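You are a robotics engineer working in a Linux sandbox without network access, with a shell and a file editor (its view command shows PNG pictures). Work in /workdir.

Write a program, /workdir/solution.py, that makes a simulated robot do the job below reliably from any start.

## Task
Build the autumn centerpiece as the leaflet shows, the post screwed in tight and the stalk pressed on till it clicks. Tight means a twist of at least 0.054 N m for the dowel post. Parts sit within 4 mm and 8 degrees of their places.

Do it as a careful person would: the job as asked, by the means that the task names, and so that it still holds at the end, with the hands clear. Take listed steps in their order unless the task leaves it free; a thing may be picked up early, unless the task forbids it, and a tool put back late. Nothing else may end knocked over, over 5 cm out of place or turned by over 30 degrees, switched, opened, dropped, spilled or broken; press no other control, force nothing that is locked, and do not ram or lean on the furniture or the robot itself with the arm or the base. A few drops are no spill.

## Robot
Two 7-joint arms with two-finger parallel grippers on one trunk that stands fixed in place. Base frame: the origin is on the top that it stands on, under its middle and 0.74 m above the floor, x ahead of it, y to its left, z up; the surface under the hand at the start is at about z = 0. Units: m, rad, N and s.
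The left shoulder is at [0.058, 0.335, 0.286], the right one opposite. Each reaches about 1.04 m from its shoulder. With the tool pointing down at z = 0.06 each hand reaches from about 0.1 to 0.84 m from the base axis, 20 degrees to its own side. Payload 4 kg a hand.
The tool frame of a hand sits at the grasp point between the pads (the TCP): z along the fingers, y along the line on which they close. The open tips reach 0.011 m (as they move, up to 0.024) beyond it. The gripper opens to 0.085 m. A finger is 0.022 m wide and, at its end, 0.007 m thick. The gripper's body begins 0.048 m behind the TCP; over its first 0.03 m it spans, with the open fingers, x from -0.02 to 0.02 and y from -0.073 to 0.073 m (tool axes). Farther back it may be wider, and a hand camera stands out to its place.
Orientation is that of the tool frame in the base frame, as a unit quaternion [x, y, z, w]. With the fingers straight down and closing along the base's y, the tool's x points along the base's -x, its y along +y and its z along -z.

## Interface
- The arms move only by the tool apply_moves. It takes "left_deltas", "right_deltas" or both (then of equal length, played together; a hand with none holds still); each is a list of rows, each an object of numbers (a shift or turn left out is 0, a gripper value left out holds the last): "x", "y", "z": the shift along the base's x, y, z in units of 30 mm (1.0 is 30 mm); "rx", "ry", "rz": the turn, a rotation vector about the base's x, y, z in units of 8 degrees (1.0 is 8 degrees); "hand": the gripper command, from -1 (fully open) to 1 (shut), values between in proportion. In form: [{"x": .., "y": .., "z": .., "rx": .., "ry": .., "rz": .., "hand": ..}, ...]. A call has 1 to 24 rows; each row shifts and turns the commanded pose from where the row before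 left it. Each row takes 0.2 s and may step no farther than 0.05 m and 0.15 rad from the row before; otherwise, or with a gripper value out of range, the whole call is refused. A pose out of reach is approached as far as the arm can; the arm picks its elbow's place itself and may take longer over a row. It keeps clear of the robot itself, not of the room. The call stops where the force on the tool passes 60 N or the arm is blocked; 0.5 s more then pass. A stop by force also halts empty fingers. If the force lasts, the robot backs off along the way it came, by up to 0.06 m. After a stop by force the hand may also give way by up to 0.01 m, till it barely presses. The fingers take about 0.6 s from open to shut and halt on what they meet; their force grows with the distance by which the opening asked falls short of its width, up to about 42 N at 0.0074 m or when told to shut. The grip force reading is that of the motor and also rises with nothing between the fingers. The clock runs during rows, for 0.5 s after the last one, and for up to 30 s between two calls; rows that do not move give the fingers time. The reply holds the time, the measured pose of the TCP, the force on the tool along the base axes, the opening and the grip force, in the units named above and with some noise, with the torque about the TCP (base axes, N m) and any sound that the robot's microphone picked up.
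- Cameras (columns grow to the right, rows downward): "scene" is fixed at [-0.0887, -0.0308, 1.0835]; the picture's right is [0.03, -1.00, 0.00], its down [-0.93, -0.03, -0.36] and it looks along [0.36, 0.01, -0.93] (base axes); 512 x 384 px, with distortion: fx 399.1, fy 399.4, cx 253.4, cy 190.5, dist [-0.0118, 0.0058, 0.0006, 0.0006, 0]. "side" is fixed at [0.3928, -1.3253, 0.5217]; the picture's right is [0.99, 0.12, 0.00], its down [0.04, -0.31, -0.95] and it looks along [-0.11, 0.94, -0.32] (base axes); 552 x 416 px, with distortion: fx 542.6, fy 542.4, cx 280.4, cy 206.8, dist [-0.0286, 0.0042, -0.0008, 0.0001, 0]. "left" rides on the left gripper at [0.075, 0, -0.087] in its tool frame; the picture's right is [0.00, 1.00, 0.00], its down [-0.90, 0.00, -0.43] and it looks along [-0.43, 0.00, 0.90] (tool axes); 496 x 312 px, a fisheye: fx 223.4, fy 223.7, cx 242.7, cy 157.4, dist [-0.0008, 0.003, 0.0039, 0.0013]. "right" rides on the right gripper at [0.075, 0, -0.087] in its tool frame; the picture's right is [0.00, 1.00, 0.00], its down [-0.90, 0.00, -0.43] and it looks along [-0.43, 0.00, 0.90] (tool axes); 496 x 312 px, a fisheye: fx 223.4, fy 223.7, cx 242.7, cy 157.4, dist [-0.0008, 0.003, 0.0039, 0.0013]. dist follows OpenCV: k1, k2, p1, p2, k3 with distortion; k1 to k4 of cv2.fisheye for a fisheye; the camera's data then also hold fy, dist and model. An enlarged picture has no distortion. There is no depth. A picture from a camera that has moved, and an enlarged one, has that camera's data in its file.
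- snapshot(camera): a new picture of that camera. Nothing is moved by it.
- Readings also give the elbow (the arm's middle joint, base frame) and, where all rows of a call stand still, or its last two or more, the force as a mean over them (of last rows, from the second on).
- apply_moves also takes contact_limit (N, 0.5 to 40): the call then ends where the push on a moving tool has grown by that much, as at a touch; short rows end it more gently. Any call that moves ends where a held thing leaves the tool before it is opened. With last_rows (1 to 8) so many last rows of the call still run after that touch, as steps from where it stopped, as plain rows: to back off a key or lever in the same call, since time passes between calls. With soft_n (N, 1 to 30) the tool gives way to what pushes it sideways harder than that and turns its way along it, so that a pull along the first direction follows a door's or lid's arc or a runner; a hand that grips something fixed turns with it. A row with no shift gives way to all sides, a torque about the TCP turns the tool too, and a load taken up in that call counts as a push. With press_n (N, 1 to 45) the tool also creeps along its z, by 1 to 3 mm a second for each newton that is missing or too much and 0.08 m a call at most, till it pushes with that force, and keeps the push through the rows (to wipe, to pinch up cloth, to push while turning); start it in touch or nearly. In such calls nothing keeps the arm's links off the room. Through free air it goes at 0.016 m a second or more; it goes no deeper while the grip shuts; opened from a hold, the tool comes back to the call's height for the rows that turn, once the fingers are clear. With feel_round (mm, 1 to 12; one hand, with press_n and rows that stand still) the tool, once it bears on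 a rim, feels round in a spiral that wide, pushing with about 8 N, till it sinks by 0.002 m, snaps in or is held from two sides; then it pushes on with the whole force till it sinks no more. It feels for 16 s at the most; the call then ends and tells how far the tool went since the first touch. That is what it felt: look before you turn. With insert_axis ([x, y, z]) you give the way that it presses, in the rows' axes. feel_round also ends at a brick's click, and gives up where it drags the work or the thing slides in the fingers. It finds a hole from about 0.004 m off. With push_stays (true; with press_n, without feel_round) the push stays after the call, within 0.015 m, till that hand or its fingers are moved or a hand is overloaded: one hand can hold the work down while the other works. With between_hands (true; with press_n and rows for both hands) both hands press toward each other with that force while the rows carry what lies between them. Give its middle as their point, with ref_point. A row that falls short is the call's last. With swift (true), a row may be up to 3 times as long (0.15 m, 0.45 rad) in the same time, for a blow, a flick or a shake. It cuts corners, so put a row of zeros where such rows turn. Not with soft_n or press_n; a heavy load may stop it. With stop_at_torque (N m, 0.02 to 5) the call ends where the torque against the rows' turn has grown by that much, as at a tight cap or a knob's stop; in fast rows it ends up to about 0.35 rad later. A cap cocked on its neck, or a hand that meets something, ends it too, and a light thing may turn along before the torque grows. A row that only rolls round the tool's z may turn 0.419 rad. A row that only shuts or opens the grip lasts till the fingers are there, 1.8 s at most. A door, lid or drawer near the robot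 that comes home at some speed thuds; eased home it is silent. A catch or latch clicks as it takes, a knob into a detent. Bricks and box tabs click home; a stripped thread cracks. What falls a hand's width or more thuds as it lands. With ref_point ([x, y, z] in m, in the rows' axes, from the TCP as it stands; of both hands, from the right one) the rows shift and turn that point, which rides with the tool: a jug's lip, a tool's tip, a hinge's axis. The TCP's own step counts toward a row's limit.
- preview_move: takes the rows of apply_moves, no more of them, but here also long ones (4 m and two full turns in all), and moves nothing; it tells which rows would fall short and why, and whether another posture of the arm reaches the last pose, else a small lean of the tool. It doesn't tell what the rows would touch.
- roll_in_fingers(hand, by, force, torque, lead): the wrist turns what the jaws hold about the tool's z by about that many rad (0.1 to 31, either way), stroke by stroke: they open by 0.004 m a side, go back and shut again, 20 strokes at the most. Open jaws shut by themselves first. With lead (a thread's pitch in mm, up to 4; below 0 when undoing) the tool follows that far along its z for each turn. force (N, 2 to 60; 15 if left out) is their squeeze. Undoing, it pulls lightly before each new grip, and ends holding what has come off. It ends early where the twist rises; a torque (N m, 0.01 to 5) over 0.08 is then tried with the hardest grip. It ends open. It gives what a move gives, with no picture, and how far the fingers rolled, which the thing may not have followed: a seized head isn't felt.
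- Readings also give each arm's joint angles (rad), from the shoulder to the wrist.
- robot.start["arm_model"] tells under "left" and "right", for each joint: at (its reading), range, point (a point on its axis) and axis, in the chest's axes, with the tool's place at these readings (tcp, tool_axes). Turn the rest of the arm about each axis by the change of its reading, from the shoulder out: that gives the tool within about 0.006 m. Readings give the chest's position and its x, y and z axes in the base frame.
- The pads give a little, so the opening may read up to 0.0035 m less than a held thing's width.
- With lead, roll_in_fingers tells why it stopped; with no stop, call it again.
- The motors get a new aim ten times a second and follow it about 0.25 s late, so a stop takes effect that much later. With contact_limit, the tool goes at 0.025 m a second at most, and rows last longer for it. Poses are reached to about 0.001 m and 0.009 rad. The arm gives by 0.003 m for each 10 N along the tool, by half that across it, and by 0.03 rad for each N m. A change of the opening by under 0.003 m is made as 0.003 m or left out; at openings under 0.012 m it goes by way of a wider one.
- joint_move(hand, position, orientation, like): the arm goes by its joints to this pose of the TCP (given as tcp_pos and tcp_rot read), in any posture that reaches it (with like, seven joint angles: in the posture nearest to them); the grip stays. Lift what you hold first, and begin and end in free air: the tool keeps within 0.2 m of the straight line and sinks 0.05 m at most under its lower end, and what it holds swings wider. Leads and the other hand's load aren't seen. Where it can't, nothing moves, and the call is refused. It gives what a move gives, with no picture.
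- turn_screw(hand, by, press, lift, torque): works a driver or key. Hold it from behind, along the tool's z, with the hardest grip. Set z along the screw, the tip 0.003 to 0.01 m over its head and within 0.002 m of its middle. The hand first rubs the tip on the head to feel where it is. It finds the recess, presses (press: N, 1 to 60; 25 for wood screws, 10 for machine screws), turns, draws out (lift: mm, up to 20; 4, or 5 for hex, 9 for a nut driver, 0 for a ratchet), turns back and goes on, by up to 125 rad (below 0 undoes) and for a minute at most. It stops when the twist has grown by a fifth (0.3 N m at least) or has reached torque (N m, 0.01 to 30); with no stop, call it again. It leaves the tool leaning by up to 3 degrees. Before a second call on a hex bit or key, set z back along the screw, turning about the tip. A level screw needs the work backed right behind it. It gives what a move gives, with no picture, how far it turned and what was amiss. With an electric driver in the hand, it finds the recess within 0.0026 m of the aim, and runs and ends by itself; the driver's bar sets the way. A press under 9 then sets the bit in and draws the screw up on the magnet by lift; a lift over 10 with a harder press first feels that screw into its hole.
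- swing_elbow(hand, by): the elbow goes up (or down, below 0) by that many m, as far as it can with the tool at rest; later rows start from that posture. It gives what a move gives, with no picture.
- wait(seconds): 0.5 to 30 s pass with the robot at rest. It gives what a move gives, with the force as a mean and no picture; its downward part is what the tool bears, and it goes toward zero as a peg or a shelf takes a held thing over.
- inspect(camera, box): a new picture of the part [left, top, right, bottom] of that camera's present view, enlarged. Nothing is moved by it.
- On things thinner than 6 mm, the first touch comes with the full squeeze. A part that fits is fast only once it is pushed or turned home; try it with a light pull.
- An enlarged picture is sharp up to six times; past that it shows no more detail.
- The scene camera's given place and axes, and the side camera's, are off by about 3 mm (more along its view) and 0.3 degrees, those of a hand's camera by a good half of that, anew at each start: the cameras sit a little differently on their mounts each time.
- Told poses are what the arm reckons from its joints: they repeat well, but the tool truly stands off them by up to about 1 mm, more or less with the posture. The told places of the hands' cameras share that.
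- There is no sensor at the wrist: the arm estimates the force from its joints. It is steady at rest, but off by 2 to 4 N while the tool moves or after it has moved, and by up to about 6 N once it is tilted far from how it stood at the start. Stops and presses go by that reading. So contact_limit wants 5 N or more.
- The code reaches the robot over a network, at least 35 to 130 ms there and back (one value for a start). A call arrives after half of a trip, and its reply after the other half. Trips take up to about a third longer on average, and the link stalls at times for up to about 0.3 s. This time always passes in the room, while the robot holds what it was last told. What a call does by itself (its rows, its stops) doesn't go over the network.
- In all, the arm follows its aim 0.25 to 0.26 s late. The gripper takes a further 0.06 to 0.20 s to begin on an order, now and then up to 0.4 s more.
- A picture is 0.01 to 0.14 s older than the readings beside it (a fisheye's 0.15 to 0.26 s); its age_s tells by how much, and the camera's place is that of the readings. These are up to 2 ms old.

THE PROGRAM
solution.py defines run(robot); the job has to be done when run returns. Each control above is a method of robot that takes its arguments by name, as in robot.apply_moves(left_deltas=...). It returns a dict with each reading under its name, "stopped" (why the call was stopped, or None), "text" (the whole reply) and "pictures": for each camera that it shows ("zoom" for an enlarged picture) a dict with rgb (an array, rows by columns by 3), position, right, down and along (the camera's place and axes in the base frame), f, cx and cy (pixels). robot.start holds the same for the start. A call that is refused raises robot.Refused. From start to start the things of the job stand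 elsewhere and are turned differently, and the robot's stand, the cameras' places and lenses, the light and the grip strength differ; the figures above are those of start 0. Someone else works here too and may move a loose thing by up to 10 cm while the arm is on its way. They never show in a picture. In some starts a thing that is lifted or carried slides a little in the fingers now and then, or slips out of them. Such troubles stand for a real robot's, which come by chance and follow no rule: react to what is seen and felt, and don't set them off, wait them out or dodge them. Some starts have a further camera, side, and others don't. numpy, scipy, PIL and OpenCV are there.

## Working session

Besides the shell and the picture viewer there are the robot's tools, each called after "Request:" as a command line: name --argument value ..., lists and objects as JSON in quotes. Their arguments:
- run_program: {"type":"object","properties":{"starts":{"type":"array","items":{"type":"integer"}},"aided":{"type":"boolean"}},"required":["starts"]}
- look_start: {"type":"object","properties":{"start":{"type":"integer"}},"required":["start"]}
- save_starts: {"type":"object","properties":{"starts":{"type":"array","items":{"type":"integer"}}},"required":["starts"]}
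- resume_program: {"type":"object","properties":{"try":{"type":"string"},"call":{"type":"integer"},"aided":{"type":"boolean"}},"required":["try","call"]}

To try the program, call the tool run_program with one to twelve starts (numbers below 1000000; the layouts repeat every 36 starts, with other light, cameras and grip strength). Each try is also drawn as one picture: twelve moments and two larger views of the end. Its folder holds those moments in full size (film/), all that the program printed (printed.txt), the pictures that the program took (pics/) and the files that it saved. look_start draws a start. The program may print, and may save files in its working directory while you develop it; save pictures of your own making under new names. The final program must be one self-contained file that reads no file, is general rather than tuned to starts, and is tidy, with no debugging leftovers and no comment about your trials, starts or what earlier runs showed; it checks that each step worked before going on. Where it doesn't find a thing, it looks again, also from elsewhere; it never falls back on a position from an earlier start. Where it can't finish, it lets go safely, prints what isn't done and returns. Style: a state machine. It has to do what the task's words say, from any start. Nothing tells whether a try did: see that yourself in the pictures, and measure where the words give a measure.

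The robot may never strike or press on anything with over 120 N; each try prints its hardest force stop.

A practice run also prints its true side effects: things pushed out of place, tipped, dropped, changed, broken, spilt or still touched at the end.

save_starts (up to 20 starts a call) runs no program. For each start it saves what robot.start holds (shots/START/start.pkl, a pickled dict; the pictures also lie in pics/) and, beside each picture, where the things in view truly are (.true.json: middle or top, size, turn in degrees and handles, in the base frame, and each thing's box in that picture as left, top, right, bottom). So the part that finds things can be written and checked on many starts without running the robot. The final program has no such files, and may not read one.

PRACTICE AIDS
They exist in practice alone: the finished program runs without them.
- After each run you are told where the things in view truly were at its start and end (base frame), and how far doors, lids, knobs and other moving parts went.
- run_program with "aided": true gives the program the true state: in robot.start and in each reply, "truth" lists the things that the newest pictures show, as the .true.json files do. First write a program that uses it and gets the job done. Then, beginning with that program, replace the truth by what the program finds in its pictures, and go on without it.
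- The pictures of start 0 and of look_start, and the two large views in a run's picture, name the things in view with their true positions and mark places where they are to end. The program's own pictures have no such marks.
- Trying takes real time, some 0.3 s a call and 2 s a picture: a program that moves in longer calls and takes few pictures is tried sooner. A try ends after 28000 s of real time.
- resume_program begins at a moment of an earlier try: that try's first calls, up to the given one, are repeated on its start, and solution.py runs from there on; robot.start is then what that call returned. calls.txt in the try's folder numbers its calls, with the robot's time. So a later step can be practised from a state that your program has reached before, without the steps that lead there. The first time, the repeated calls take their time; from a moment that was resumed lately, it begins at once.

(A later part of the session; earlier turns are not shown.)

```bash
cd /workdir && cat src/c_vision.py; head -c 1500 src/c0_colours.py; echo ...; tail -20 src/c0_colours.py
```

```text
# ---------------------------------------------------------------- pictures

def behind_fingers(eye, points, opening):
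    """Whether the gripper is in the line of sight to these points. All in the tool frame."""
    y, z = opening / 2, fingertip(opening)
    way = np.where(abs(points - eye) < 1e-9, 1e-9, points - eye)
    boxes = [((-0.02, -0.075, -0.2), (0.02, 0.075, z - 0.062))]
    for side in (1, -1):
        boxes += [((-0.0115, side * (y + 0.0004), z - 0.04), (0.0115, side * (y + 0.013), z + 0.0005)),
                  ((-0.02, side * (y + 0.003), z - 0.065), (0.02, side * (y + 0.03), z - 0.036))]
    hidden = np.zeros(way.shape[:-1], bool)
    for corner, opposite in boxes:
        first, second = (corner - eye) / way, (opposite - eye) / way
        enter, leave = np.minimum(first, second).max(-1), np.maximum(first, second).min(-1)
        hidden |= (enter < leave) & (enter < 1) & (leave > 0)
    return hidden


class Picture:
    """An enlarged, undistorted picture of a hand's camera."""

    def __init__(self, data, camera, tool, opening, focus, load=None):
        self.camera, self.tool, self.opening, self.focus, self.load = camera, tool, opening, focus, load
        self.f, self.centre = data['f'], np.array([data['cx'], data['cy']])
        self.rgb = cv2.GaussianBlur(data['rgb'].astype(np.float32), (0, 0), 0.8)
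        self.size = np.array(self.rgb.shape[1::-1])
        red, green, blue = np.moveaxis(np.log(self.rgb + 8), -1, 0)
        self.tones = np.dstack([2.2 * (red - green), 1.5 * (blue - green), green])
        self.shares = None

    def project(self, points):
        local = self.camera.into(points)
        return self.f * local[..., :2] / np.maximum(local[..., 2:], 0.01) + self.centre

    def rays(self, pixels):
        flat = (np.asarray(pixels) - self.centre) / self.f
        return unit(np.concatenate([flat, np.ones_like(flat[..., :1])], -1) @ self.camera.axes.T)

    def at_height(self, pixels, z):
        rays = self.rays(pixels)
        return self.camera.p + rays * (z - self.camera.p[2]) / np.minimum(rays[..., 2:], -0.02)

    def scale(self, points):
        """Pixels to the metre there."""
        return self.f / np.maximum(self.camera.into(points)[..., 2], 0.01)

    def shows(self, points, border=0):
        pixels = self.project(points)
        within = ((pixels > border) & (pixels < self.size - 1 - border)).all(-1)
        return within & ~behind_fingers(self.tool.into(self.camera.p), self.tool.into(points), self.opening)

    def looks(self):
        """For each pixel: warmth, tint, lightness and roughness."""
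        red, green, blue = np.moveaxis(np.log(self.rgb + 8), -1, 0)
        light = (red + green) / 2
        zoom = 1000 / self.scale(self.focus)
        coarse = cv2.resize(cv2.GaussianBlur(light, (0, 0), 0.4 / zoom), None, fx=zoom, fy=zoom)
        rough = np.sqrt(np.maximum(cv2.cornerMinEigenVal(coarse, 7), 0))
        rough = cv2.resize(cv2.GaussianBlur(rough, (0, 0), 1.0), light.shape[::-1])
        return np.dstack([0.55 * (red - green) - 0.83 * (blue - green), 0.83 * (red - green) + 0.55 * (blue - green),
                          light, np.log(rough + 0.01)])

    def colour(self, names):
        """For each pixel, the chance that it has one of these colours."""
        if self.shares is None:
            self.shares = colour_shares(self.looks())
        return sum(self.shares[name] for name in names)


def sample(image, pixels):
    pixels = np.asarray(pixels, np.float32)
    return cv2.remap(image, pixels[..., 0], pixels[..., 1], cv2.INTER_LINEAR, borderMode=cv2.BORDER_REPLICATE)


def colour_at(points, colours, pictures):
    """The chance that the points have one of the colours; not a number where no picture shows them."""
    points = points.reshape(-1, *points.shape[-2:])
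    seen = np.array([picture.shows(points) for picture in pictures])
    values = np.array([sample(picture.colour(colours), picture.project(points)) for picture in pictures])
    return (values * seen).sum(0) / np.where(seen.any(0), seen.sum(0), np.nan)


# ---------------------------------------------------------------- the edges that a thing should show

@dataclass
class Edges:
    points: np.ndarray
    along: np.ndarray       # direction of the edge
    outward: np.ndarray     # away from the thing's own colour
    slack: np.ndarray       # how far the real edge may stray
    outer: np.ndarray       # whether it borders on the background
    dark: np.ndarray        # whether it runs round a dark hole

    def only(self, keep):
        return Edges(*(values[keep] for values in vars(self).values()))


def make_edges(points, along, outward, slack, outer, dark=False):
    return Edges(points, np.broadcast_to(along, points.shape), np.broadcast_to(outward, points.shape),
                 *(np.broadcast_to(value, len(points)) for value in (slack, outer, dark)))


def joined(pieces):
    return Edges(*(np.concatenate(values) for values in zip(*(vars(piece).values() for piece in pieces))))


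def circle(centre, radius, spacing, slack, outer, dark=False):
    out = heading(np.linspace(0, 2 * np.pi, max(10, int(2 * np.pi * radius / spacing)), endpoint=False))
    return make_edges(centre + radius * out, np.cross(UP, out), out, slack, outer, dark)


def rim_edges(kind, eye, spacing):
    """The rims of the holes in the face that is turned to the eye."""
    pieces = []
    for x, y, z, radius in kind.rims:
        face, sign = (kind.height, 1) if z > kind.height / 2 else (0.0, -1)
        if sign * (eye[2] - face) > 0.15 * np.linalg.norm(eye - [x, y, face]):
            rim = circle([x, y, z], radius, min(spacing, 0.0012), 0.0002, False, radius < 0.007 < kind.height)
            crossing = rim.points + (eye - rim.points) * ((face - z) / (eye[2] - z))
            pieces.append(rim.only(np.linalg.norm(crossing[:, :2] - [x, y], axis=1) < radius + abs(face - z) + 1e-6))
    return pieces


def flat_edges(kind, eye, spacing):
    corners = np.vstack([kind.outline, kind.outline[:1]])
    run = np.r_[0, np.cumsum(np.linalg.norm(np.diff(corners, axis=0), axis=1))]
    stops = np.arange(spacing / 2, run[-1], spacing)

    def walk(by):
        return np.stack([np.interp(by % run[-1], run, corners[:, i]) for i in (0, 1)] + [0 * by], -1)
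    foot, along = walk(stops), unit(walk(stops + 0.001) - walk(stops - 0.001))
    outward = np.cross(along, UP)
    side_seen = ((eye - foot) * outward).sum(1) > 0
    near, far = (foot + kind.height * UP, foot) if eye[2] > kind.height / 2 else (foot, foot + kind.height * UP)
    return [make_edges(near, along, outward, kind.profile[0, 2], ~side_seen),
            make_edges(far, along, outward, kind.profile[0, 2], True).only(side_seen)]


def turned_edges(kind, eye, spacing):
    """Where the surface of a turned part bends away from the eye, as far as the part doesn't hide it."""
    z, r, slack = kind.profile.T
    dz, dr = np.diff(np.r_[0, z, z[-1]]), np.diff(np.r_[0, r, 0])
    faces = unit(np.c_[dz, -dr])                        # their normals: away from the axis, along it
    reach, azimuth = max(np.hypot(eye[0], eye[1]), 1e-6), np.arctan2(eye[1], eye[0])
    pieces = []
    for i in range(len(z)):
        if faces[i, 0] * faces[i + 1, 1] > faces[i, 1] * faces[i + 1, 0]:
            ring = circle([0, 0, z[i]], r[i], spacing, slack[i], True)
            normals = [ring.outward * face[0] + UP * face[1] for face in faces[i:i + 2]]
            seen = [((eye - ring.points) * normal).sum(1) > 0 for normal in normals]
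            sight = unit(eye - ring.points)
            normal = normals[0] + normals[1]
            ring.outward = normal - sight * (normal * sight).sum(1, keepdims=True)
            ring.outer = seen[0] != seen[1]
            crease = faces[i] @ faces[i + 1] < 0.8 and r[i] > 0.0035 and slack[i] < 0.0003
            pieces.append(ring.only(ring.outer | (seen[0] & crease)))
        if i and faces[i, 0] > 0.05:
            cosine = (r[i] - faces[i, 1] / faces[i, 0] * (eye[2] - z[i])) / reach
            count = int(round(np.hypot(dz[i], dr[i]) * reach / np.linalg.norm(eye - z[i] * UP) / spacing))
            share = ((np.arange(count) + 0.5) / max(count, 1))[:, None]
            for side in (1, -1) if abs(cosine) < 1 else ():
                out = heading(np.array(azimuth + side * np.arccos(cosine)))
                step = dr[i] * out + dz[i] * UP
                pieces.append(make_edges(r[i - 1] * out + z[i - 1] * UP + share * step, unit(step),
                                         faces[i, 0] * out + faces[i, 1] * UP, max(slack[i - 1], slack[i]), True))
    edges = joined(pieces)
    steps = np.geomspace(0.0008, 2 * kind.size, 28)
    line = edges.points[:, None] + np.r_[steps, -steps][:, None] * unit(eye - edges.points)[:, None]
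    inside = np.hypot(line[..., 0], line[..., 1]) < kind.radius_at(line[..., 2]) - 0.0002
    edges.outer = edges.outer & ~inside[:, len(steps):].any(1)
    return [edges.only(~inside[:, :len(steps)].any(1) & (edges.outer | (edges.slack < 0.0005)))]


def edges_of(kind, pose, picture, blockers=()):
    eye = pose.into(picture.camera.p)
    spacing = max(3 / picture.scale(pose.p), min(kind.size, 0.05) / 22)
    edges = joined((flat_edges if kind.flat else turned_edges)(kind, eye, spacing) + rim_edges(kind, eye, spacing))
    edges.points, edges.along, edges.outward = pose.out(edges.points), *([edges.along, edges.outward] @ pose.axes.T)
    edges = edges.only(picture.shows(edges.points, 3))
    for blocker in [*blockers, picture.load] if picture.load and picture.load.kind is not kind else blockers:
        edges = edges.only(~blocker.covers(picture.camera.p, edges.points))
    return edges


# ---------------------------------------------------------------- fitting poses to pictures

CHANCE_REWARD = 0.35    # what a line earns on a busy picture by luck


def freedom(shift=(0, 0, 0), turn=(0, 0, 0), axes=np.eye(3)):
    """The motions that a fit may make: columns of (shift, turn) along the given axes, as large as they are likely."""
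    sizes = np.r_[np.multiply(shift, MM), np.multiply(turn, DEG)]
    return (np.kron(np.eye(2), axes) * sizes)[:, sizes > 0]


def moved(pose, pivot, motion):
    turn = spin(motion[3:])
    return Pose(pivot + motion[:3] + turn @ (pose.p - pivot), turn @ pose.axes)


class Probes:
    """Short lines across the expected edges, with what the picture shows along each of them."""

    def __init__(self, picture, edges, colours, pivot, motions, doubt):
        pixels = picture.project(edges.points)

        def flow(shift):
            return (picture.project(edges.points + 1e-4 * shift) - pixels) / 1e-4
        along = unit(flow(edges.along))
        across = along[:, ::-1] * [1, -1]
        across *= np.where((flow(edges.outward) * across).sum(1) < 0, -1, 1)[:, None]
        self.scale, self.outer, self.count = picture.scale(edges.points), edges.outer, len(pixels)
        self.slack = np.hypot(edges.slack * self.scale, 0.8)
        gains = [(flow(motion[:3] + np.cross(motion[3:], edges.points - pivot)) * across).sum(1)
                 for motion in motions.T]
        self.gains = np.stack(gains + [0.6 * edges.slack * self.scale * edges.outer], -1)   # the last: its size
        if self.count == 0:
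            return
        self.half = int(min(90, (3 * np.linalg.norm(self.gains @ doubt, axis=1) + 3 * self.slack).max() + 8))
        lines = pixels[:, None] + np.arange(-self.half, self.half + 1)[:, None] * across[:, None]
        tones = sum(sample(picture.tones, lines + side * along[:, None]) for side in (-1.5, 0, 1.5)) / 3
        step = np.linalg.norm(ndimage.correlate1d(tones, [-0.5, -0.5, 0, 0.5, 0.5], axis=1, mode='nearest'), axis=2)
        crest = (step / (ndimage.maximum_filter1d(step, 7, axis=1) + 1e-6)) ** 8
        crest /= np.maximum(ndimage.uniform_filter1d(crest, 5, axis=1) * 5, 1)
        self.edge = crest * step ** 2 / (step ** 2 + 0.1 ** 2)
        self.contrast = np.tanh(-2 * self.fall(tones[..., 2])) * edges.dark[:, None]
        if colours:
            self.contrast += self.fall(sample(picture.colour(colours), lines)) * edges.outer[:, None]
        self.edge *= np.where((edges.outer & bool(colours) | edges.dark)[:, None], 0.75 + 0.25 * self.contrast, 1)

    def fall(self, values):
        """By how much the values along each line are higher just inside than just outside."""
        span = int(max(3, 0.0025 * np.median(self.scale)))
        total = np.pad(np.cumsum(values, 1), ((0, 0), (span, span)), mode='edge')
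        fall = (2 * total[:, span:-span] - total[:, :-2 * span] - total[:, 2 * span:]) / span
        fall[:, :span] = fall[:, -span:] = 0
        return fall

    def table(self, blur):
        """The reward for each line at each offset, for edges that may be off by this many pixels."""
        width = np.hypot(self.slack, blur)[:, None]
        length = self.edge.shape[1]
        spread = np.exp(-2 * (np.pi * width * np.fft.rfftfreq(length + 40)) ** 2)
        near = np.fft.irfft(np.fft.rfft(self.edge, length + 40) * spread, length + 40)[:, :length] * width * 2.5
        return np.tanh(1.3 * near) + 0.6 * np.maximum(self.contrast, -0.3)

    def rewards(self, table, trials):
        """(trial, line): the reward after each trial motion."""
        offsets = np.clip(trials @ self.gains.T + self.half, 0, 2 * self.half - 1e-3)
        first = offsets.astype(int)
        share, first = offsets - first, first + np.arange(self.count) * table.shape[1]
        return table.take(first) * (1 - share) + table.take(first + 1) * share


@dataclass
class Fit:
    pose: Pose
    support: float      # how well the pictures show the expected edges, about 0 to 1
    fill: float = 0.0   # the share of it that has the expected colour

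    @property
    def score(self):
        return self.support + 0.6 * self.fill


def fit(edges_for, colours, pose, pivot, motions, pictures, effort=1.0):
    """The pose near the given one whose edges the pictures show best, by a narrowing random search."""
    random = np.random.default_rng(0)
    count, trials = motions.shape[1] + 1, int(400 * effort)
    state, doubt = np.zeros(count), np.eye(count)
    for narrowest in (0.25, 0.06, 0.0) if effort >= 1 else (0.2, 0.0):
        now, base = moved(pose, pivot, motions @ state[:-1]), np.r_[state[:-1], 0]
        probes = [Probes(picture, edges_for(now, picture), colours, pivot + motions[:3] @ state[:-1], motions, doubt)
                  for picture in pictures]
        probes = [probe for probe in probes if probe.count >= 8]
        if not probes:
            return Fit(pose, 0.0)
        for round_number in range(5):
            tried = state + random.standard_normal((trials, count)) @ doubt.T
            tried[0] = state
            worth = -0.5 * (tried ** 2).sum(1)
            for probe in probes:
                table = probe.table(0.35 * np.linalg.norm(probe.gains @ doubt, axis=1))
                worth += probe.rewards(table, tried - base).sum(1) * min(0.5, 70 / probe.count)
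            best = tried[np.argsort(-worth)[:trials // 12]]
            if narrowest == 0 and round_number == 4:
                best = best[:8]
            state = best[:len(best) // 2].mean(0)
            scatter = (best - state).T @ (best - state) / len(best)
            doubt = np.linalg.cholesky(0.8 * scatter + 0.2 * doubt @ doubt.T * 0.5 + 1e-8 * np.eye(count))
        doubt = np.linalg.cholesky(doubt @ doubt.T + narrowest ** 2 * np.eye(count))
    rewards = np.concatenate([probe.rewards(probe.table(0.0), (state - base)[None])[0] for probe in probes])
    outer = sum(probe.outer.sum() for probe in probes)
    support = CHANCE_REWARD + (rewards - CHANCE_REWARD).sum() / max(outer, 0.6 * len(rewards))
    return Fit(moved(pose, pivot, motions @ state[:-1]), float(support))


def fit_part(kind, pose, motions, pictures, pivot=None, blockers=(), effort=1.0):
    pivot = pose.out(kind.bulk) if pivot is None else pivot
    found = fit(lambda now, picture: edges_of(kind, now, picture, blockers), kind.colours, pose, pivot, motions,
                pictures, effort)
    found.fill = fill_of(Part(kind, found.pose), pictures)
    return found


def fill_of(part, pictures):
    """The share of a part's body that has its colour in the pictures."""
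    if not part.kind.colours:
        return 0.5
    chances = colour_at(part.pose.out(part.kind.body), part.kind.colours, pictures)
    return float(np.nansum(chances) / max(np.isfinite(chances).sum(), chances.size / 2))


# ---------------------------------------------------------------- colours

# Swatches: the colour, its log weight, and the middle and spread of warmth, tint, lightness and roughness.
SWATCHES = [
    ('other',  10.1, (-0.20, -0.05, 4.60, -4.19), (0.05, 0.025, 0.17, 0.20)),
    ('other',   9.1, (-0.17, -0.03, 4.40, -3.93), (0.06, 0.027, 0.22, 0.25)),
    ('other',   6.2, (-0.06,  0.04, 4.00, -3.35), (0.12, 0.052, 0.37, 0.52)),
    ('other',   3.6, ( 0.65,  0.08, 4.36, -2.81), (0.23, 0.098, 0.63, 0.40)),
    ('other',   8.9, ( 0.65,  0.07, 4.71, -4.07), (0.09, 0.020, 0.18, 0.25)),
    ('other',   8.5, ( 0.58,  0.03, 5.03, -4.28), (0.11, 0.032, 0.18, 0.22)),
    ('other',   6.2, ( 0.18,  0.02, 5.04, -3.94), (0.06, 0.019, 0.20, 0.28)),
    ('other',   5.9, ( 0.49,  0.05, 4.65, -3.76), (0.15, 0.040, 0.42, 0.46)),
    ('paper',   6.2, ( 0.21,  0.03, 4.80, -3.18), (0.08, 0.038, 0.31, 0.60)),
    ('paper',   8.7, ( 0.19,  0.01, 5.18, -4.28), (0.05, 0.024, 0.19, 0.27)),
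    ('pale',    6.5, ( 0.58, -0.01, 4.92, -3.35), (0.12, 0.031, 0.34, 0.61)),
    ('pale',    0.7, ( 1.05,  0.09, 4.53, -2.47), (0.24, 0.136, 0.54, 0.86)),
    ('pale',    9.3, ( 0.49, -0.02, 5.16, -4.15), (0.08, 0.024, 0.20, 0.24)),
    ('walnut',  7.8, ( 0.31,  0.11, 4.57, -4.14), (0.07, 0.032, 0.21, 0.29)),
    ('walnut',  5.8, ( 0.31,  0.10, 4.43, -3.54), (0.07, 0.033, 0.23, 0.67)),
    ('green',   8.4, ( 0.35, -0.41, 4.79, -3.95), (0.07, 0.076, 0.16, 0.47)),
    ('green',   4.4, ( 0.48, -0.46, 4.14, -2.77), (0....
    ('brass',   4.6, ( 0.73, -0.30, 5.13, -2.67), (0.14, 0.091, 0.35, 0.49)),
    ('brass',   2.3, ( 0.14, -0.10, 5.45, -3.21), (0.14, 0.075, 0.18, 0.63)),
    ('brass',   0.0, ( 1.23,  0.03, 3.74, -2.12), (0.21, 0.160, 0.49, 0.54)),
    ('red',     3.2, ( 0.56,  0.57, 3.99, -1.87), (0.10, 0.171, 0.42, 0.49)),
    ('red',     8.2, ( 0.67,  0.69, 3.99, -2.19), (0.06, 0.048, 0.26, 0.47)),
    ('yellow',  6.5, ( 1.22, -0.41, 4.22, -2.26), (0.10, 0.063, 0.29, 0.54)),
    ('yellow',  2.2, ( 0.92, -0.13, 4.18, -1.74), (0.16, 0.140, 0.74, 0.48)),
    ('pink',    5.9, ( 0.44,  0.81, 4.19, -1.99), (0.10, 0.197, 0.34, 0.64)),
]


def colour_shares(looks):
    """For each colour, a map of the chance that a pixel has it."""
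    names, weights, middles, spreads = (np.array(column) for column in zip(*SWATCHES))
    terms = np.hstack([middles, np.full_like(middles, -0.5)]) / np.tile(spreads, 2) ** 2
    fits = terms.astype(np.float32) @ np.dstack([looks, looks ** 2]).reshape(-1, 8).T
    fits += (weights - 0.5 * ((middles / spreads) ** 2).sum(1))[:, None].astype(np.float32)
    fits = np.exp(np.maximum(fits - fits.max(0), -30))
    fits /= fits.sum(0)
    return {name: fits[names == name].sum(0).reshape(looks.shape[:2]) for name in set(names)}
```

```bash
cd /workdir && cat src/d2_find.py dev/spy.py dev/rv.py dev/sum.py dev/truth.py dev/vt.py dev/build.py
```

```text
# ---------------------------------------------------------------- finding things

SEEN = 0.85             # the least score of a fit that counts as a sighting
SOCKET_CREDIT = 0.15    # for a long part that stands in its block
GRID = 0.004
TABLE_X, TABLE_Y = np.arange(0.0, 0.6, GRID), np.arange(-0.7, 0.62, GRID)


def pad_edges(hand, opening):
    """The edges of the two finger pads that the hand's camera sees."""
    y, z = opening / MM / 2, fingertip(opening) / MM
    lines = [((11, 1.6, -33), (11, 1.6, -5)), ((11, 6.8, -33), (11, 6.8, -5)), ((-11, 0.15, -35), (-11, 0.15, -5)),
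             ((11, 2.5, -1.7), (11, 6, -1.7)), ((11, 2.5, -36.1), (11, 6, -36.1)), ((-7, 0, 0), (7, 0, 0))]
    pieces = []
    for line in lines:
        for side in (1, -1):
            start, end = hand.out((np.array(line) + [0, y, z]) * [1, side, 1] * MM)
            pieces.append(make_edges(np.linspace(start, end, 12), unit(end - start), hand.axes[:, 0], 0.0001, False))
    return joined(pieces)


def find_board(kind, pictures, yaws, where=True):
    """A rough pose of a plank or tray: where its outline has its colour inside and not outside."""
    xs, ys = np.meshgrid(TABLE_X, TABLE_Y, indexing='ij')
    chance = colour_at(np.dstack([xs, ys, np.full_like(xs, kind.height)]), kind.colours, pictures)
    chance = np.nan_to_num(chance - 0.4).astype(np.float32)
    span = GRID * np.arange(-52, 53)
    offsets = np.dstack(np.meshgrid(span, span, indexing='ij'))
    best = (-np.inf, None)
    for yaw in yaws:
        side = beside(offsets, prism((0, 0), 0, 0, kind.outline.max(0), yaw))
        template = np.where(side < -0.025, 0.3, np.where(side < 0, 1.0, -1.0 * (side < 0.025)))
        match = np.where(where, cv2.filter2D(chance, -1, template, borderType=cv2.BORDER_CONSTANT), -np.inf)
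        if match.max() > best[0]:
            best = (match.max(), Pose([xs.flat[match.argmax()], ys.flat[match.argmax()], 0], spin(yaw * UP)))
    return best[1]


def find_tray(side, pictures):
    rough = find_board(TRAY, pictures, [0.0], TABLE_Y > 0 if side == 'left' else TABLE_Y < 0)
    return fit_part(TRAY, rough, freedom((5, 5, 0), (0, 0, 1.2)), pictures)


def find_plank(pictures):
    """Both ways round are tried; the holes tell them apart."""
    rough = find_board(PLANK, pictures, np.arange(0, 180, 4) * DEG)
    rough = fit_part(PLANK, rough, freedom((5, 5, 0), (0, 0, 2)), pictures).pose
    fits = [fit_part(PLANK, rough @ Pose([0, 0, 0], spin(yaw * UP)), freedom((1, 1, 0), (0, 0, 0.3)), pictures)
            for yaw in (0.0, np.pi)]
    return max(fits, key=lambda found: found.support)


def find_leaflet(room, pictures):
    """The y of the leaflet's middle."""
    zs, ys = np.meshgrid(np.arange(0.01, 0.16, GRID), TABLE_Y, indexing='ij')
    sheet = np.dstack([room.leaflet_x + zs / LEAFLET_SLOPE, ys, zs])
    chance = np.nan_to_num(colour_at(sheet, ('paper', 'cream'), pictures) - 0.25).sum(0)
    return TABLE_Y[ndimage.uniform_filter1d(chance, int(LEAFLET_WIDTH / GRID), mode='constant').argmax()]


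@dataclass
class Spot:
    """A patch of a kind's colour and size in a picture."""
    strength: float
    picture: Picture
    pixel: np.ndarray

    def at(self, room, height):
        """The point that it shows, so high over the table or whatever lies there."""
        floor = room.floor(self.picture.at_height(self.pixel, height + TRAY.height / 2))
        return self.picture.at_height(self.pixel, height + floor)

    def shows(self, part):
        eye = self.picture.camera.p
        return part.covers(eye, self.picture.at_height(self.pixel[None], 0.0))[0]


def spots(kind, pictures, room):
    """Where the kind may be, the likeliest place first."""
    found = []
    for picture in pictures if kind.colours else ():
        zoom = 400 / picture.scale(picture.focus)
        chance = cv2.resize(picture.colour(kind.colours), None, fx=zoom, fy=zoom, interpolation=cv2.INTER_AREA)
        blur = 400 * np.sqrt(kind.body.var(0).sum() / 3) * 1.4
        patch = cv2.GaussianBlur(chance, (0, 0), blur) - cv2.GaussianBlur(chance, (0, 0), 2 * blur)
        for row, column in np.argwhere((patch > 0.08) & (patch == ndimage.maximum_filter(patch, 7))):
            pixel = (np.array([column, row]) + 0.5) / zoom - 0.5
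            inset = min(*pixel, *(picture.size - pixel)) * zoom / (2.5 * blur)
            found.append(Spot(patch[row, column] * min(inset, 1), picture, pixel))
    kept = []
    for spot in sorted(found, key=lambda spot: -spot.strength):
        point = spot.at(room, kind.bulk[2])
        on_table = -0.06 < point[0] < 0.66 and abs(point[1]) < 0.75
        if on_table and spot.picture.shows(point) and not room.hidden(spot.picture.camera.p, point):
            if all(np.linalg.norm(point - other.at(room, kind.bulk[2])) > 0.025 for other in kept):
                kept.append(spot)
    return kept


def resting_freedom(kind, pose, shift=3.5):
    """The motions that a fit may make from a guess of how a part rests."""
    turn = (2, 2, 12) if kind.flat else (3, 3, 0) if abs(pose.axis[2]) > 0.99 else (16, 10, 0)
    return np.c_[freedom((shift, shift, shift)), freedom(turn=turn, axes=pose.axes)]


def resting_poses(kind, spot, room, raised):
    """The ways in which the kind may rest at a spot."""
    for lean in kind.rests:
        for yaw in range(0, 180, 30) if kind.flat else [0] if np.sin(lean) < 0.1 else range(0, 360, 45):
            axes = spin(yaw * DEG * UP) @ spin([0, lean, 0])
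            bulk = spot.at(room, kind.depth_under(lean)) if raised is None else raised
            yield Pose(bulk - axes @ kind.bulk, axes)


def triangulated(kind, spot, pictures):
    """The point on the line of sight to a spot where all the pictures show the kind's colour."""
    line = spot.picture.at_height(spot.pixel, np.arange(0.0, 0.17, 0.001)[:, None])
    cloud = line[:, None] + (kind.body - kind.bulk)
    shown = np.min([np.nan_to_num(colour_at(cloud, kind.colours, [picture])).mean(1) for picture in pictures], 0)
    return line[ndimage.gaussian_filter1d(shown, 3).argmax()]


def best_views(kind, point, pictures):
    """The pictures that show most of the kind's colour round a point."""
    fills = np.array([fill_of(Part(kind, Pose(point - kind.bulk)), [picture]) for picture in pictures])
    return [pictures[i] for i in np.argsort(-fills)[:3] if fills[i] >= 0.6 * fills.max()]


def likelihood(found):
    """Parts mostly stand upright, and seldom on their heads."""
    return found.score + 0.1 * found.pose.axis[2]


def fit_at(kind, spot, pictures, room, stereo):
    """The pose that best explains a spot."""
    raised = triangulated(kind, spot, pictures) if stereo else None
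    views = pictures if stereo else best_views(kind, spot.at(room, kind.bulk[2]), pictures)
    rough = [fit_part(kind, pose, resting_freedom(kind, pose), views, effort=0.4)
             for pose in resting_poses(kind, spot, room, raised)]
    fits = [fit_part(kind, found.pose, 0.6 * resting_freedom(kind, found.pose), views)
            for found in sorted(rough, key=likelihood)[-3:]]
    return max(fits, key=likelihood)


def fit_in_socket(kind, socket, pictures):
    views = [picture for picture in pictures if picture.shows(socket.out(kind.bulk))]
    block = Part(BLOCK, socket)
    return fit_part(kind, socket, freedom((2.5, 2.5, 1), (1.2, 1.2, 0)), views, socket.p, [block])


def sightings(kind, pictures, room, count, stereo=False):
    """Fits for the likeliest places of a kind in the pictures, best first."""
    fits = [fit_in_socket(kind, socket, pictures) for socket in room.sockets(kind)
            if kind.height > 0.1 and any(picture.shows(socket.out(kind.bulk)) for picture in pictures)]
    for found in fits:
        found.support += SOCKET_CREDIT
    places = [spot for spot in spots(kind, pictures, room) if not any(spot.shows(part) for part in room.built)]
    fits += [fit_at(kind, spot, pictures, room, stereo) for spot in places[:count]]
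    return sorted((found for found in fits if found.score > SEEN), key=lambda found: -found.score)


def overlap(part, other):
    return np.linalg.norm(part.pose.out(part.kind.bulk) - other.pose.out(other.kind.bulk)) < 0.022


def take_stock(wanted, pictures, room):
    """Adds the wanted kinds that the pictures show to the room's loose parts, each place going to its best fit."""
    wanted = list(wanted)
    fits = [(found.score, Part(kind, found.pose)) for kind in dict.fromkeys(wanted)
            for found in sightings(kind, pictures, room, wanted.count(kind) + 1)]
    for _, part in sorted(fits, key=lambda pair: -pair[0]):
        known = room.loose + room.built + [other for other in room.mirages if other.kind is part.kind]
        if part.kind in wanted and not any(overlap(part, other) for other in known):
            wanted.remove(part.kind)
            room.loose.append(part)
# practice-only recording: pictures, truth, fits, calls
import pickle,time,traceback,builtins
NAMES={'dowel post':POST,'large wooden leaf':LARGE_LEAF,'small wooden leaf':SMALL_LEAF,'orange wooden pumpkin':ORANGE,'lilac wooden pumpkin':LILAC,'cream wooden pumpkin':CREAM,'pegged pine cone':CONE,'candle holder':HOLDER,'red silk dahlia':RED,'yellow silk dahlia':YELLOW,'pink silk dahlia':PINK,'dinner candle':CANDLE,'centerpiece plank':PLANK}
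np.set_printoptions(precision=1,suppress=True,linewidth=220,floatmode='fixed')
class Spy: log=None; clock=0; B=None; state=''; n=0; truth=None; out=None; calls=0; t0=time.time(); depth=0
def log(*a):
    Spy.log=Spy.log or open('log.txt','w'); builtins.print('%5.0f'%Spy.clock,*a,file=Spy.log,flush=True)
def print(*a):
    log('!!!',*a); Spy.said+=1
    if a[0]=='SKIP': builtins.print(*a)
Spy.said=0; Spy.where=[]
def watch(T):
    held=Spy.B.arm.load and Spy.B.arm.load.kind
    for t in T:
        same=[w for w in Spy.where if w['name']==t['name']]; twins=2 if NAMES.get(t['name']) in(CONE,HOLDER,CANDLE) else 1
        d=[np.linalg.norm(np.subtract(w['centre'],t['centre'])) for w in same]
        if not same or (min(d)>0.1 and len(same)<twins and not Spy.B.room.built): Spy.where.append(dict(t)); continue
        w=same[int(np.argmin(d))]
        if NAMES.get(t['name']) is not held and (min(d)>0.006 or abs(w.get('tilt',0)-t.get('tilt',0))>10):
            if not (Spy.state=='check' and NAMES.get(t['name']) is Spy.B.step.kind): log('    ~~ moved',t['name'],np.array(w['centre'])*1000,'->',np.array(t['centre'])*1000,'tilt',w.get('tilt'),t.get('tilt'),'yaw',w.get('yaw'),t.get('yaw'))
            w.update(t)
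        elif NAMES.get(t['name']) is held: w.update(t)
def keep(rec):
    Spy.out=Spy.out or open('rec.pkl','wb'); pickle.dump(rec,Spy.out); Spy.out.flush()
def pp(p): return (p.p,p.axes)
class Tap:
    def __init__(s,robot): s._r=robot; s.start=robot.start; s.Refused=robot.Refused
    def __getattr__(s,name):
        def f(**k):
            r=getattr(s._r,name)(**k); Spy.calls+=1; Spy.clock=r.get('clock',Spy.clock) or Spy.clock
            if r.get('truth') is not None and name=='inspect': Spy.truth=r['truth']; watch(Spy.truth)
            if name=='inspect': Spy.raw=r['pictures']['zoom']
            extra=[l for l in r['text'].split('\n') if l.strip() and not l.startswith(('clock','left_','right_','chest','stopped')) and 'joints allow' not in l] if name not in('inspect','preview_move') else []
            if name=='preview_move' and 'fall short' in r['text']: log('    preview:',r['text'][:150].replace('\n',' '))
            elif r['stopped'] and name!='preview_move' or extra:
                a=Spy.B.arm.side; log('   ',name,'#%d'%Spy.calls,(r['stopped'] or '').split(';')[0].replace('the force on the tool changed by as much as was asked','touch')[:110],'|'.join(extra)[:160],'F',np.array(r[a+'_wrist_force']),'z %.1f'%(r[a+'_tcp_pos'][2]*1000))
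            return r
        return f
_picture=Arm.picture
def picture(s,box,focus):
    P=_picture(s,box,focus); P.n=Spy.n; P.truth=Spy.truth; Spy.n+=1; B=Spy.B
    keep(dict(type='pic',n=P.n,state=Spy.state,step=B.step.name if B.todo else '',side=s.side,png=cv2.imencode('.png',Spy.raw['rgb'])[1],pic={k:Spy.raw[k] for k in('f','cx','cy')},camera=pp(P.camera),tool=pp(P.tool),width=P.opening,focus=focus,truth=Spy.truth,load=P.load and (P.load.kind.name,pp(P.load.pose)),built=[(p.kind.name,pp(p.pose)) for p in B.room.built],plank=B.room.plank and pp(B.room.plank),trays={k:pp(t) for k,t in B.room.trays.items()},leaflet=B.room.leaflet_y))
    return P
Arm.picture=picture
def vs_truth(kind,pose,T):
    m=Part(kind,pose).middle; c=[t for t in T or [] if NAMES.get(t['name']) is kind]
    if not c: return 'at %s tilt %.0f'%(m*1000,np.degrees(np.arccos(pose.axis[2])))
    t=min(c,key=lambda t:np.linalg.norm(m-t['centre']))
    return 'err %s tilt %.0f/%d'%((m-t['centre'])*1000,np.degrees(np.arccos(np.clip(pose.axis[2],-1,1))),t['tilt'])
_fit_part=fit_part; FITS=[]
def fit_part(kind,pose,motions,pictures,*a,**k):
    f=_fit_part(kind,pose,motions,pictures,*a,**k); FITS.append((kind,f,pictures)); return f
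def note(tag,kind,pose):
    c=[x for x in FITS if x[0] is kind]; k,f,P=min(c[::-1],key=lambda x:np.linalg.norm(x[1].pose.p-pose.p))
    keep(dict(type='fit',tag=tag,kind=kind.name,pose=pp(f.pose),pics=[p.n for p in P],support=f.support,fill=f.fill,state=Spy.state))
    log('   ',tag,kind.name,'pics',[p.n for p in P],'%.2f+%.2f'%(f.support,f.fill),vs_truth(kind,f.pose,P[-1].truth)); FITS.clear()
def spy(name,after=None,is_state=True):
    old=getattr(Builder,name)
    def f(s,*a):
        if is_state:
            Spy.state=name
            if name=='choose' and s.todo: log('==',s.step.name,'#%d'%Spy.calls,'real %.0f'%(time.time()-Spy.t0))
            elif name in('search','recover','set_down','leave','press','screw'): log('  ',name,'#%d'%Spy.calls)
        before=s.arm.load and s.arm.load.pose
        try: r=old(s,*a)
        except Trouble:
            if FITS and name in('grasp','see_load','see_guide','locate','check'): note('FAILED',FITS[-1][0],FITS[-1][1].pose)
            raise
        if after: after(s,before)
        return r
    f.__name__=name; setattr(Builder,name,f)
def after_survey(s,_):
    for p in s.room.loose:
        c=[x for x in FITS if x[1].pose is p.pose][0]; log('    survey',p.kind.name,'%.2f'%c[1].score,vs_truth(p.kind,p.pose,[t for P in c[2] for t in P.truth or []]))
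    log('    missing',[k.name for k in s.missing()]); FITS.clear()
def after_load(s,before):
    now=s.arm.load.pose; note('load d%s %.1fdeg'%((now.p-before.p)*1000,np.degrees(np.arccos(min(1,now.axis@before.axis)))),s.arm.load.kind,s.arm.held().pose)
def after_guide(s,_): note('guide',s.step.guide,FITS[-1][1].pose)
def after_plan(s,_):
    g=s.part.pose.inverse()@s.pick.pose; log('    plan',s.arm.side,'stopover' if s.stopover else '','tilt %.0f'%np.degrees(np.arctan2(-g.axes[2,0],-g.axes[2,2])),'price %.1f w %.0f'%(s.pick.grip.price,s.pick.grip.width*1000),'cost %.1f+%.1f open %.0f drop %.0f'%(s.pick.cost,s.place.cost,s.pick.opening*1000,s.place.drop*1000),'#%d'%Spy.calls)
def after_depth(s,_):
    if s.arm.load: log('    %s foot z %.1f'%(Spy.state,s.arm.held().pose.p[2]*1000),'F',s.arm.force,'w %.1f'%(s.arm.width*1000),'#%d'%Spy.calls)
for n in('calibrate','choose','search','grasp','carry','screw','press','release','set_down','leave','recover'): spy(n)
spy('survey',after_survey); spy('locate',lambda s,_:note('locate',s.part.kind,s.part.pose)); spy('plan',after_plan)
spy('insert',after_depth); spy('lower',after_depth); spy('check',lambda s,_:note('check',FITS[-1][0],FITS[-1][1].pose))
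spy('see_load',after_load,False); spy('see_guide',after_guide,False)
TRIES=4
_finish=Builder.finish
def finish(s):
    if not s.todo or s.todo[0].kind is POST: return _finish(s)
    print('SKIP',s.step.name); s.todo.pop(0); s.troubles=0; s.last_seen=None; return s.choose
Builder.finish=finish
def run(robot):
    Spy.B=Builder(Tap(robot))
    try: Spy.B.run()
    except Exception: log(traceback.format_exc()); raise
    log('END',len(Spy.B.todo),'real %.0f'%(time.time()-Spy.t0))
# viewer for rec.pkl
import sys,os; sys.path.insert(0,'/workdir/dev')
from vt import *
KINDS['plank']=PLANK
import glob
def rundir(r):
    return r if os.path.isdir(r) else sorted(glob.glob(f'/workdir/runs/{r}*'))[-1]
def records(r):
    out=[]
    with open(rundir(r)+'/rec.pkl','rb') as f:
        while True:
            try: out.append(pickle.load(f))
            except Exception: break
    return out
class Rec:
    def __init__(s,r):
        R=records(r); s.pics={v['n']:v for v in R if v['type']=='pic'}; s.fits=[v for v in R if v['type']=='fit']; s.cache={}
    def __getitem__(s,n):
        if n not in s.cache:
            v=s.pics[n]; d=dict(v['pic']); d['rgb']=cv2.imdecode(v['png'],1)
            P=Picture(d,Pose(*v['camera']),Pose(*v['tool']),v['width'],v['focus'],v['load'] and Part(KINDS[v['load'][0]],Pose(*v['load'][1])))
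            P.raw=d['rgb']; P.v=v; P.n=n; s.cache[n]=P
        return s.cache[n]
    def room(s,n):
        v=s.pics[n]; r=Room(); r.trays={k:Pose(*t) for k,t in v['trays'].items()}; r.plank=v['plank'] and Pose(*v['plank']); r.leaflet_y=v['leaflet']
        r.built=[Part(KINDS[k],Pose(*p)) for k,p in v['built']]; return r
    def shown(s,n,marks=True):
        P=s[n]; im=P.raw.copy()
        if marks:
            for f in s.fits:
                if n in f['pics'] and (marks=='all' or n==f['pics'][-1] or len(f['pics'])<=2): draw(im,P,edges_of(KINDS[f['kind']],Pose(*f['pose']),P))
        cv2.putText(im,'%d %s %s'%(n,P.v['state'],P.v['step']),(3,22),0,0.7,(255,255,0),2); return im
if __name__=='__main__':
    R=Rec(sys.argv[1]); ns=[]
    for a in sys.argv[2].split(','): ns+=list(range(int(a.split('-')[0]),int(a.split('-')[-1])+1))
    cols=int(sys.argv[3]) if len(sys.argv)>3 else min(len(ns),4)
    sheet([R.shown(n,len(sys.argv)<5) for n in ns],cols,w=min(640,1600//cols))
# compact summary of the logs of a run: python3 dev/sum.py 018 [starts]
import sys,glob,re,itertools
dirs=sorted(glob.glob(f'/workdir/runs/{sys.argv[1]}_start*'),key=lambda d:int(d.split('start')[-1]))
for d in dirs:
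    s=d.split('start')[-1]
    import os
    if not os.path.exists(d+"/log.txt"): print("#",s,"no log"); continue
    if len(sys.argv)>2 and s not in sys.argv[2].split(','): continue
    step=''; ev={}; end=''
    for l in open(d+'/log.txt'):
        t=l[6:].strip()
        if t.startswith('=='): step=t[3:].split(' #')[0].replace(' at post','').replace(' pumpkin',''); step=step.split(' at ')[-1] if ' at ' in step and not step.startswith(('candle','post')) else step.replace('at holder ','')
        elif t.startswith('!!!') and 'not done' not in t:
            m=re.sub(r'the (large |small |orange |lilac |cream |red |yellow |pink )?(post|leaf|pumpkin|stalk|cone|holder|dahlia|candle) ','',t[4:]); m=re.sub(r'stopped in row \d+ \(\w+ hand\): ','',m); m=re.sub(r'the \w+ arm was stopped on its way','STOP',m)
            ev.setdefault(step,[]).append(m.replace('the force on the tool changed by as much as was asked','touch').split(';')[0][:44])
        elif t.startswith('~~'): ev.setdefault(step,[]).append('~'+t[9:].split(' [')[0].split(' ')[-1])
        elif t.startswith(('END','Traceback')): end=l.strip()[:40]
    print('#',s,end)
    for k,v in ev.items():
        c={}
        for m in v: c[m]=c.get(m,0)+1
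        print('   ',k,'|','; '.join(m+(' x%d'%n if n>1 else '') for m,n in c.items()))
from sol import *
import json,glob
NAMES={'dowel post':POST,'large wooden leaf':LARGE_LEAF,'small wooden leaf':SMALL_LEAF,'orange wooden pumpkin':ORANGE,'lilac wooden pumpkin':LILAC,'cream wooden pumpkin':CREAM,'pegged pine cone':CONE,'candle holder':HOLDER,'red silk dahlia':RED,'yellow silk dahlia':YELLOW,'pink silk dahlia':PINK,'dinner candle':CANDLE}
def things(n):
    out={}
    for f in glob.glob(f'/workdir/shots/{n%36}/pics/*.true.json'):
        for t in json.load(open(f))['things']: out[(t['name'],tuple(t['centre']))]=t
    return list(out.values())
def part_of(t):
    k=NAMES[t['name']]; ax=spin(t['yaw']*DEG*UP)
    if t['tilt'] not in (0,180): ax=ax@spin([0,t['tilt']*DEG,0])
    return Part(k,Pose(np.array(t['centre'])-ax[:,2]*k.height/2,ax))
def room_of(n):
    T=things(n); room=Room()
    post=[t for t in T if t['name']=='dowel post'][0]; off=np.array(post['centre'])-[0.445,0.28,0]; off[2]=0
    room.trays={'left':Pose(np.array([0.349,0.282,0])+off),'right':Pose(np.array([0.35,-0.33,0])+off)}
    room.leaflet_y=off[1]-(0.14 if n==0 else 0.0)
    for t in T:
        if t['name']=='centerpiece plank': room.plank=Pose([*t['centre'][:2],0],spin(t['yaw']*DEG*UP))
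        elif t['name'] in NAMES: room.loose.append(part_of(t))
    return room
from truth import *
import pickle,time
np.set_printoptions(precision=2,suppress=True,linewidth=200)
MOUNT0=Pose(np.array([75,0,-87])*MM,np.array([[0,1,0],[-0.9027,0,-0.4302],[-0.4302,0,0.9027]]).T)
def picture_of(v,offset=(0,0,0)):
    d=dict(v['pic']); d['rgb']=cv2.imdecode(v['png'],1)
    ax=np.array([d['right'],d['down'],d['along']]).T; u,_,w=np.linalg.svd(ax); ax=u@w
    if 'tool' in v: p=v['tool'][0]; wd=v['width']
    else: p=v['reading'][v['side']+'_tcp_pos']; wd=v['reading'][v['side']+'_grip_width']
    tool=Pose(p,ax@MOUNT0.axes.T)
    P=Picture(d,Pose(tool.out(MOUNT0.p+offset),ax),tool,wd,None)
    P.focus=v['focus'] if 'focus' in v else P.at_height(P.size/2,0.03) if v['tag'] in('survey','pre','aside','after') else tool.out([0,0,0.02])
    P.v=v; P.raw=d['rgb']; return P
def views(run): return pickle.load(open(f'/workdir/runs/{run}/views.pkl','rb'))
def draw(im,P,edges,col=(0,255,255),s=1):
    e=edges.only(P.shows(edges.points))
    for u,o in zip(P.project(e.points),e.outer):
        cv2.circle(im,tuple(int(x) for x in np.round(((u+0.5)*s-0.5)*16)),12,col if o else (0,255,0),-1,cv2.LINE_AA,4)
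    return im
def over(P,kind,pose,txt='',s=1):
    im=cv2.resize(P.raw,None,fx=s,fy=s,interpolation=cv2.INTER_CUBIC); draw(im,P,edges_of(kind,pose,P),s=s); cv2.putText(im,txt,(3,14),0,0.45,(255,255,0),1); return im
def sheet(ims,cols,name='m.png',w=None):
    if w: ims=[cv2.resize(i,None,fx=w/max(i.shape[:2]),fy=w/max(i.shape[:2]),interpolation=cv2.INTER_AREA) for i in ims]
    h=max(i.shape[0] for i in ims); w=max(i.shape[1] for i in ims)
    ims=[cv2.copyMakeBorder(i,0,h-i.shape[0],0,w-i.shape[1],0) for i in ims]
    while len(ims)%cols: ims.append(np.zeros_like(ims[0]))
    cv2.imwrite('/workdir/'+name,np.vstack([np.hstack(ims[i:i+cols]) for i in range(0,len(ims),cols)])[...,::-1])
KINDS={k.name:k for k in list(NAMES.values())+[STALK]}

def silhouette(P,part,shrink,zr=None):
    m=np.zeros(P.rgb.shape[:2],'u1'); k=part.kind
    if P.camera.into(part.middle)[2]<0.05: return m>0
    if k.flat:
        O=k.outline*(1-shrink/k.outline.max(0))
        for z in ((k.height,) if shrink>0 else np.linspace(0,k.height,6)): cv2.fillPoly(m,[P.project(part.pose.out(np.c_[O,np.full(len(O),z)])).round().astype('i4')],1)
        if shrink>0:
            for x,y,z,r in k.rims: cv2.fillPoly(m,[P.project(part.pose.out(heading(np.linspace(0,6.28,20))*(r+0.001)+[x,y,k.height])).round().astype('i4')],0)
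        return m>0
    lo,hi=zr or (0,k.height); zs=np.linspace(lo+shrink,hi-shrink,16); H=heading(np.linspace(0,6.283,24))
    C=[P.project(part.pose.out(H*max(k.radius_at(np.clip(z,1e-4,k.height-1e-4))-shrink,1e-4)+z*UP)) for z in zs]
    for A,B in zip(C,C[1:]): cv2.fillConvexPoly(m,cv2.convexHull(np.r_[A,B].round().astype('i4')),1)
    return m>0
import glob,sys
# build.py [extra files appended]  -> solution.py and dev/sol.py (library copy without extras)
src=''.join(open(f).read() for f in sorted(glob.glob('/workdir/src/*.py')))
open('/workdir/dev/sol.py','w').write(src)
open('/workdir/solution.py','w').write(src+''.join('\n\n'+open(f).read() for f in sys.argv[1:]))
```

```bash
cd /workdir && python3 dev/sum.py 018 | cut -c1-330; ls runs/ | tail -15; ls runs/018_start3
```

```text
# 0 704 END 8 real 1268
    orange | ~pumpkin; grasp: has moved; locate: is not where it was
    cone right | insert: does not go in; insert: the plank is not where it was; carry: the plank is not where it was x3; recover: there is no place to set down x3
# 1 856 END 3 real 1504
    holder left | ~cone x20
    holder right | ~cone x20
    dahlia middle | ~cone x20
    dahlia left | ~cone x20
    dahlia right | locate: the left arm fell short by 0.621 m; locate: the left arm fell short by 0.620 m; ~cone x22; insert: the plank is not where it was; carry: the plank is not where it was; carry: cannot be brought to its place in thi x4
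# 2 no log
# 3 955 END 3 real 1734
    stalk | check: the left arm fell short by 0.492 m; search: the left arm fell short by 0.490 m; search: the left arm fell short by 0.488 m; search: the left arm fell short by 0.487 m; search: the left arm fell short by 0.485 m; SKIP stalk at post
    cone left | locate: the left arm fell short by 0.483 m; locate: the left arm fell short by 0.480 m; locate: the left arm fell short by 0.479 m; locate: the left arm fell short by 0.476 m; locate: the left arm fell short by 0.473 m; SKIP cone at cone left
    cone right | locate: the left arm fell short by 0.471 m; locate: the left arm fell short by 0.468 m; locate: the left arm fell short by 0.464 m; locate: the left arm fell short by 0.459 m; locate: the left arm fell short by 0.455 m; SKIP cone at cone right
    holder left | locate: the left arm fell short by 0.443 m; locate: STOP: the arm was blocked (upper arm x4; SKIP holder at holder left
    holder right | locate: STOP: the arm was blocked (upper arm x5; SKIP holder at holder right
    dahlia middle | locate: STOP: the arm was blocked (upper arm
    dahlia left | lower: sticks on its way down; insert: does not go in; carry: cannot be brought to its place in thi; ~plank; ~leaf x2; ~pumpkin x3; ~dahlia x2; ~post; grasp: has moved; grasp: the fingers missed the red dahlia; SKIP red dahlia at dahlia left
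    dahlia right | carry: STOP: the force on the tool passed it x7; carry: cannot be brought to its place in thi
# 4 1569 END 0 real 2173
    cream | locate: is not where it was; plan: no grip on was found x4; SKIP cream pumpkin at post
    stalk | search: is nowhere to be seen x5; SKIP stalk at post
    holder left | ~cone x20
    holder right | ~cone x20
    dahlia middle | ~cone x20
    dahlia left | ~cone x62; lower: sticks on its way down; check: does not sit; grasp: the fingers missed the red dahlia; ~dahlia
    dahlia right | ~cone x44; insert: the plank is not where it was x2; carry: the plank is not where it was x3; SKIP pink dahlia at dahlia right
    candle left | ~cone x32; ~dahlia; carry: is not where it was x5; SKIP candle at holder left
    candle right | ~candle; ~cone x32; carry: is not where it was x5; SKIP candle at holder right
# 5 1378 END 0 real 2091
    orange | carry: STOP: the held thing left the tool; ~pumpkin
    stalk | locate: is not where it was x2; search: is nowhere to be seen x3; SKIP stalk at post
    cone right | ~cone x16; lower: sticks on its way down; carry: cannot be brought to its place in thi
    holder left | ~cone x24; locate: is not where it was
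    holder right | ~holder x62; ~cone x62; locate: is not where it was x3; search: is nowhere to be seen; search: STOP: the arm was blocked (upper arm; SKIP holder at holder right
    dahlia middle | locate: STOP: the arm was blocked (upper arm x5; SKIP yellow dahlia at dahlia middle
    dahlia left | ~holder x42; ~cone x42; lower: sticks on its way down x2; carry: the plank is not where it was x3; SKIP red dahlia at dahlia left
    dahlia right | locate: STOP: the arm was blocked x5; SKIP pink dahlia at dahlia right
    candle left | ~holder x22; ~cone x22; ~dahlia; carry: STOP: the arm was blocked (upper arm  x5; SKIP candle at holder left
    candle right | ~holder x16; ~candle; ~cone x16; carry: the left arm fell short by 0.009 m; ~plank x2; ~leaf x5; ~pumpkin x9; ~post x3; carry: is not where it was; carry: the left arm fell short by 0.020 m; carry: STOP: the force on the tool passed it; carry: the left arm fell short by 0.010 m; carry: the left arm fell short 
# 6 1129 Traceback (most recent call last):
    small leaf | carry: cannot be brought to its place in thi; ~leaf
    cream | locate: is not where it was; plan: no grip on was found x4; SKIP cream pumpkin at post
    cone left | lower: sticks on its way down
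    holder left | ~cone x40; grasp: has moved x5; SKIP holder at holder left
    holder right | ~cone x40; grasp: has moved x5; SKIP holder at holder right
    dahlia middle | ~cone x20
    dahlia left | ~cone x26; lower: sticks on its way down; carry: the left arm fell short by 0.011 m x3; carry: the left arm fell short by 0.010 m; set_down: cannot be brought to its place in ; SKIP red dahlia at dahlia left
    dahlia right | ~cone x40; ~dahlia; insert: the plank is not where it was; carry: the plank is not where it was x4; SKIP pink dahlia at dahlia right
    candle left | ~cone x14; ~dahlia; ~^^; ~ x2; ~~~~^^^
# 7 488 END 16 real 706
    post | carry: STOP: the held thing left the tool; ~post; search: is nowhere to be seen x4
# 8 996 Traceback (most recent call last):
     | survey: the plank or a tray was not found x3
    cream | grasp: the fingers missed the cream pumpkin; locate: is not where it was
    stalk | check: the right arm fell short by 0.557 m; search: the right arm fell short by 0.555 m x2; search: the right arm fell short by 0.553 m; search: the right arm fell short by 0.551 m; SKIP stalk at post
    cone left | locate: the right arm fell short by 0.550 m; locate: the right arm fell short by 0.549 m x4; SKIP cone at cone left
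    cone right | locate: the right arm fell short by 0.549 m x5; SKIP cone at cone right
    holder left | locate: the right arm fell short by 0.549 m x5; SKIP holder at holder left
    holder right | locate: the right arm fell short by 0.549 m x5; SKIP holder at holder right
    dahlia left | locate: the left arm fell short by 0.075 m
    dahlia right | check: does not sit; grasp: has moved x2; plan: no grip on was found
    candle left | ~^^; ~ x2; ~~~~^^^
# 9 885 END 0 real 1494
    orange | grasp: has moved
    holder left | ~cone x20
    holder right | ~cone x20
    dahlia middle | ~cone x28; grasp: has moved
    dahlia left | ~cone x40; insert: the plank is not where it was; carry: the left arm fell short by 0.014 m; carry: the plank is not where it was x3; SKIP red dahlia at dahlia left
    dahlia right | locate: STOP: the arm was blocked (upper arm x2; locate: STOP: the arm was blocked x3; SKIP pink dahlia at dahlia right
    candle left | locate: STOP: the arm was blocked x3; locate: STOP: the arm was blocked (upper arm x2; SKIP candle at holder left
    candle right | locate: STOP: the arm was blocked (upper arm x5; SKIP candle at holder right; finish: STOP: the arm was blocked x4; finish: STOP: the arm was blocked (upper arm x4
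# 10 906 END 8 real 1475
    stalk | locate: is not where it was x3; search: is nowhere to be seen x2; SKIP stalk at post
    cone left | insert: does not go in; carry: cannot be brought to its place in thi; ~cone
    cone right | insert: the plank is not where it was; carry: there is no place to set down x4; recover: there is no place to set down x3
# 11 618 END 9 real 1051
    stalk | carry: cannot be brought to its place in thi
    cone left | insert: does not go in; insert: the plank is not where it was; carry: there is no place to set down x3; recover: there is no place to set down x3
017_start3
017_start4
017_start7
018_start0
018_start1
018_start10
018_start11
018_start2
018_start3
018_start4
018_start5
018_start6
018_start7
018_start8
018_start9
calls.txt
film
film.png
log.txt
pics
printed.txt
rec.pkl
solution.py
```

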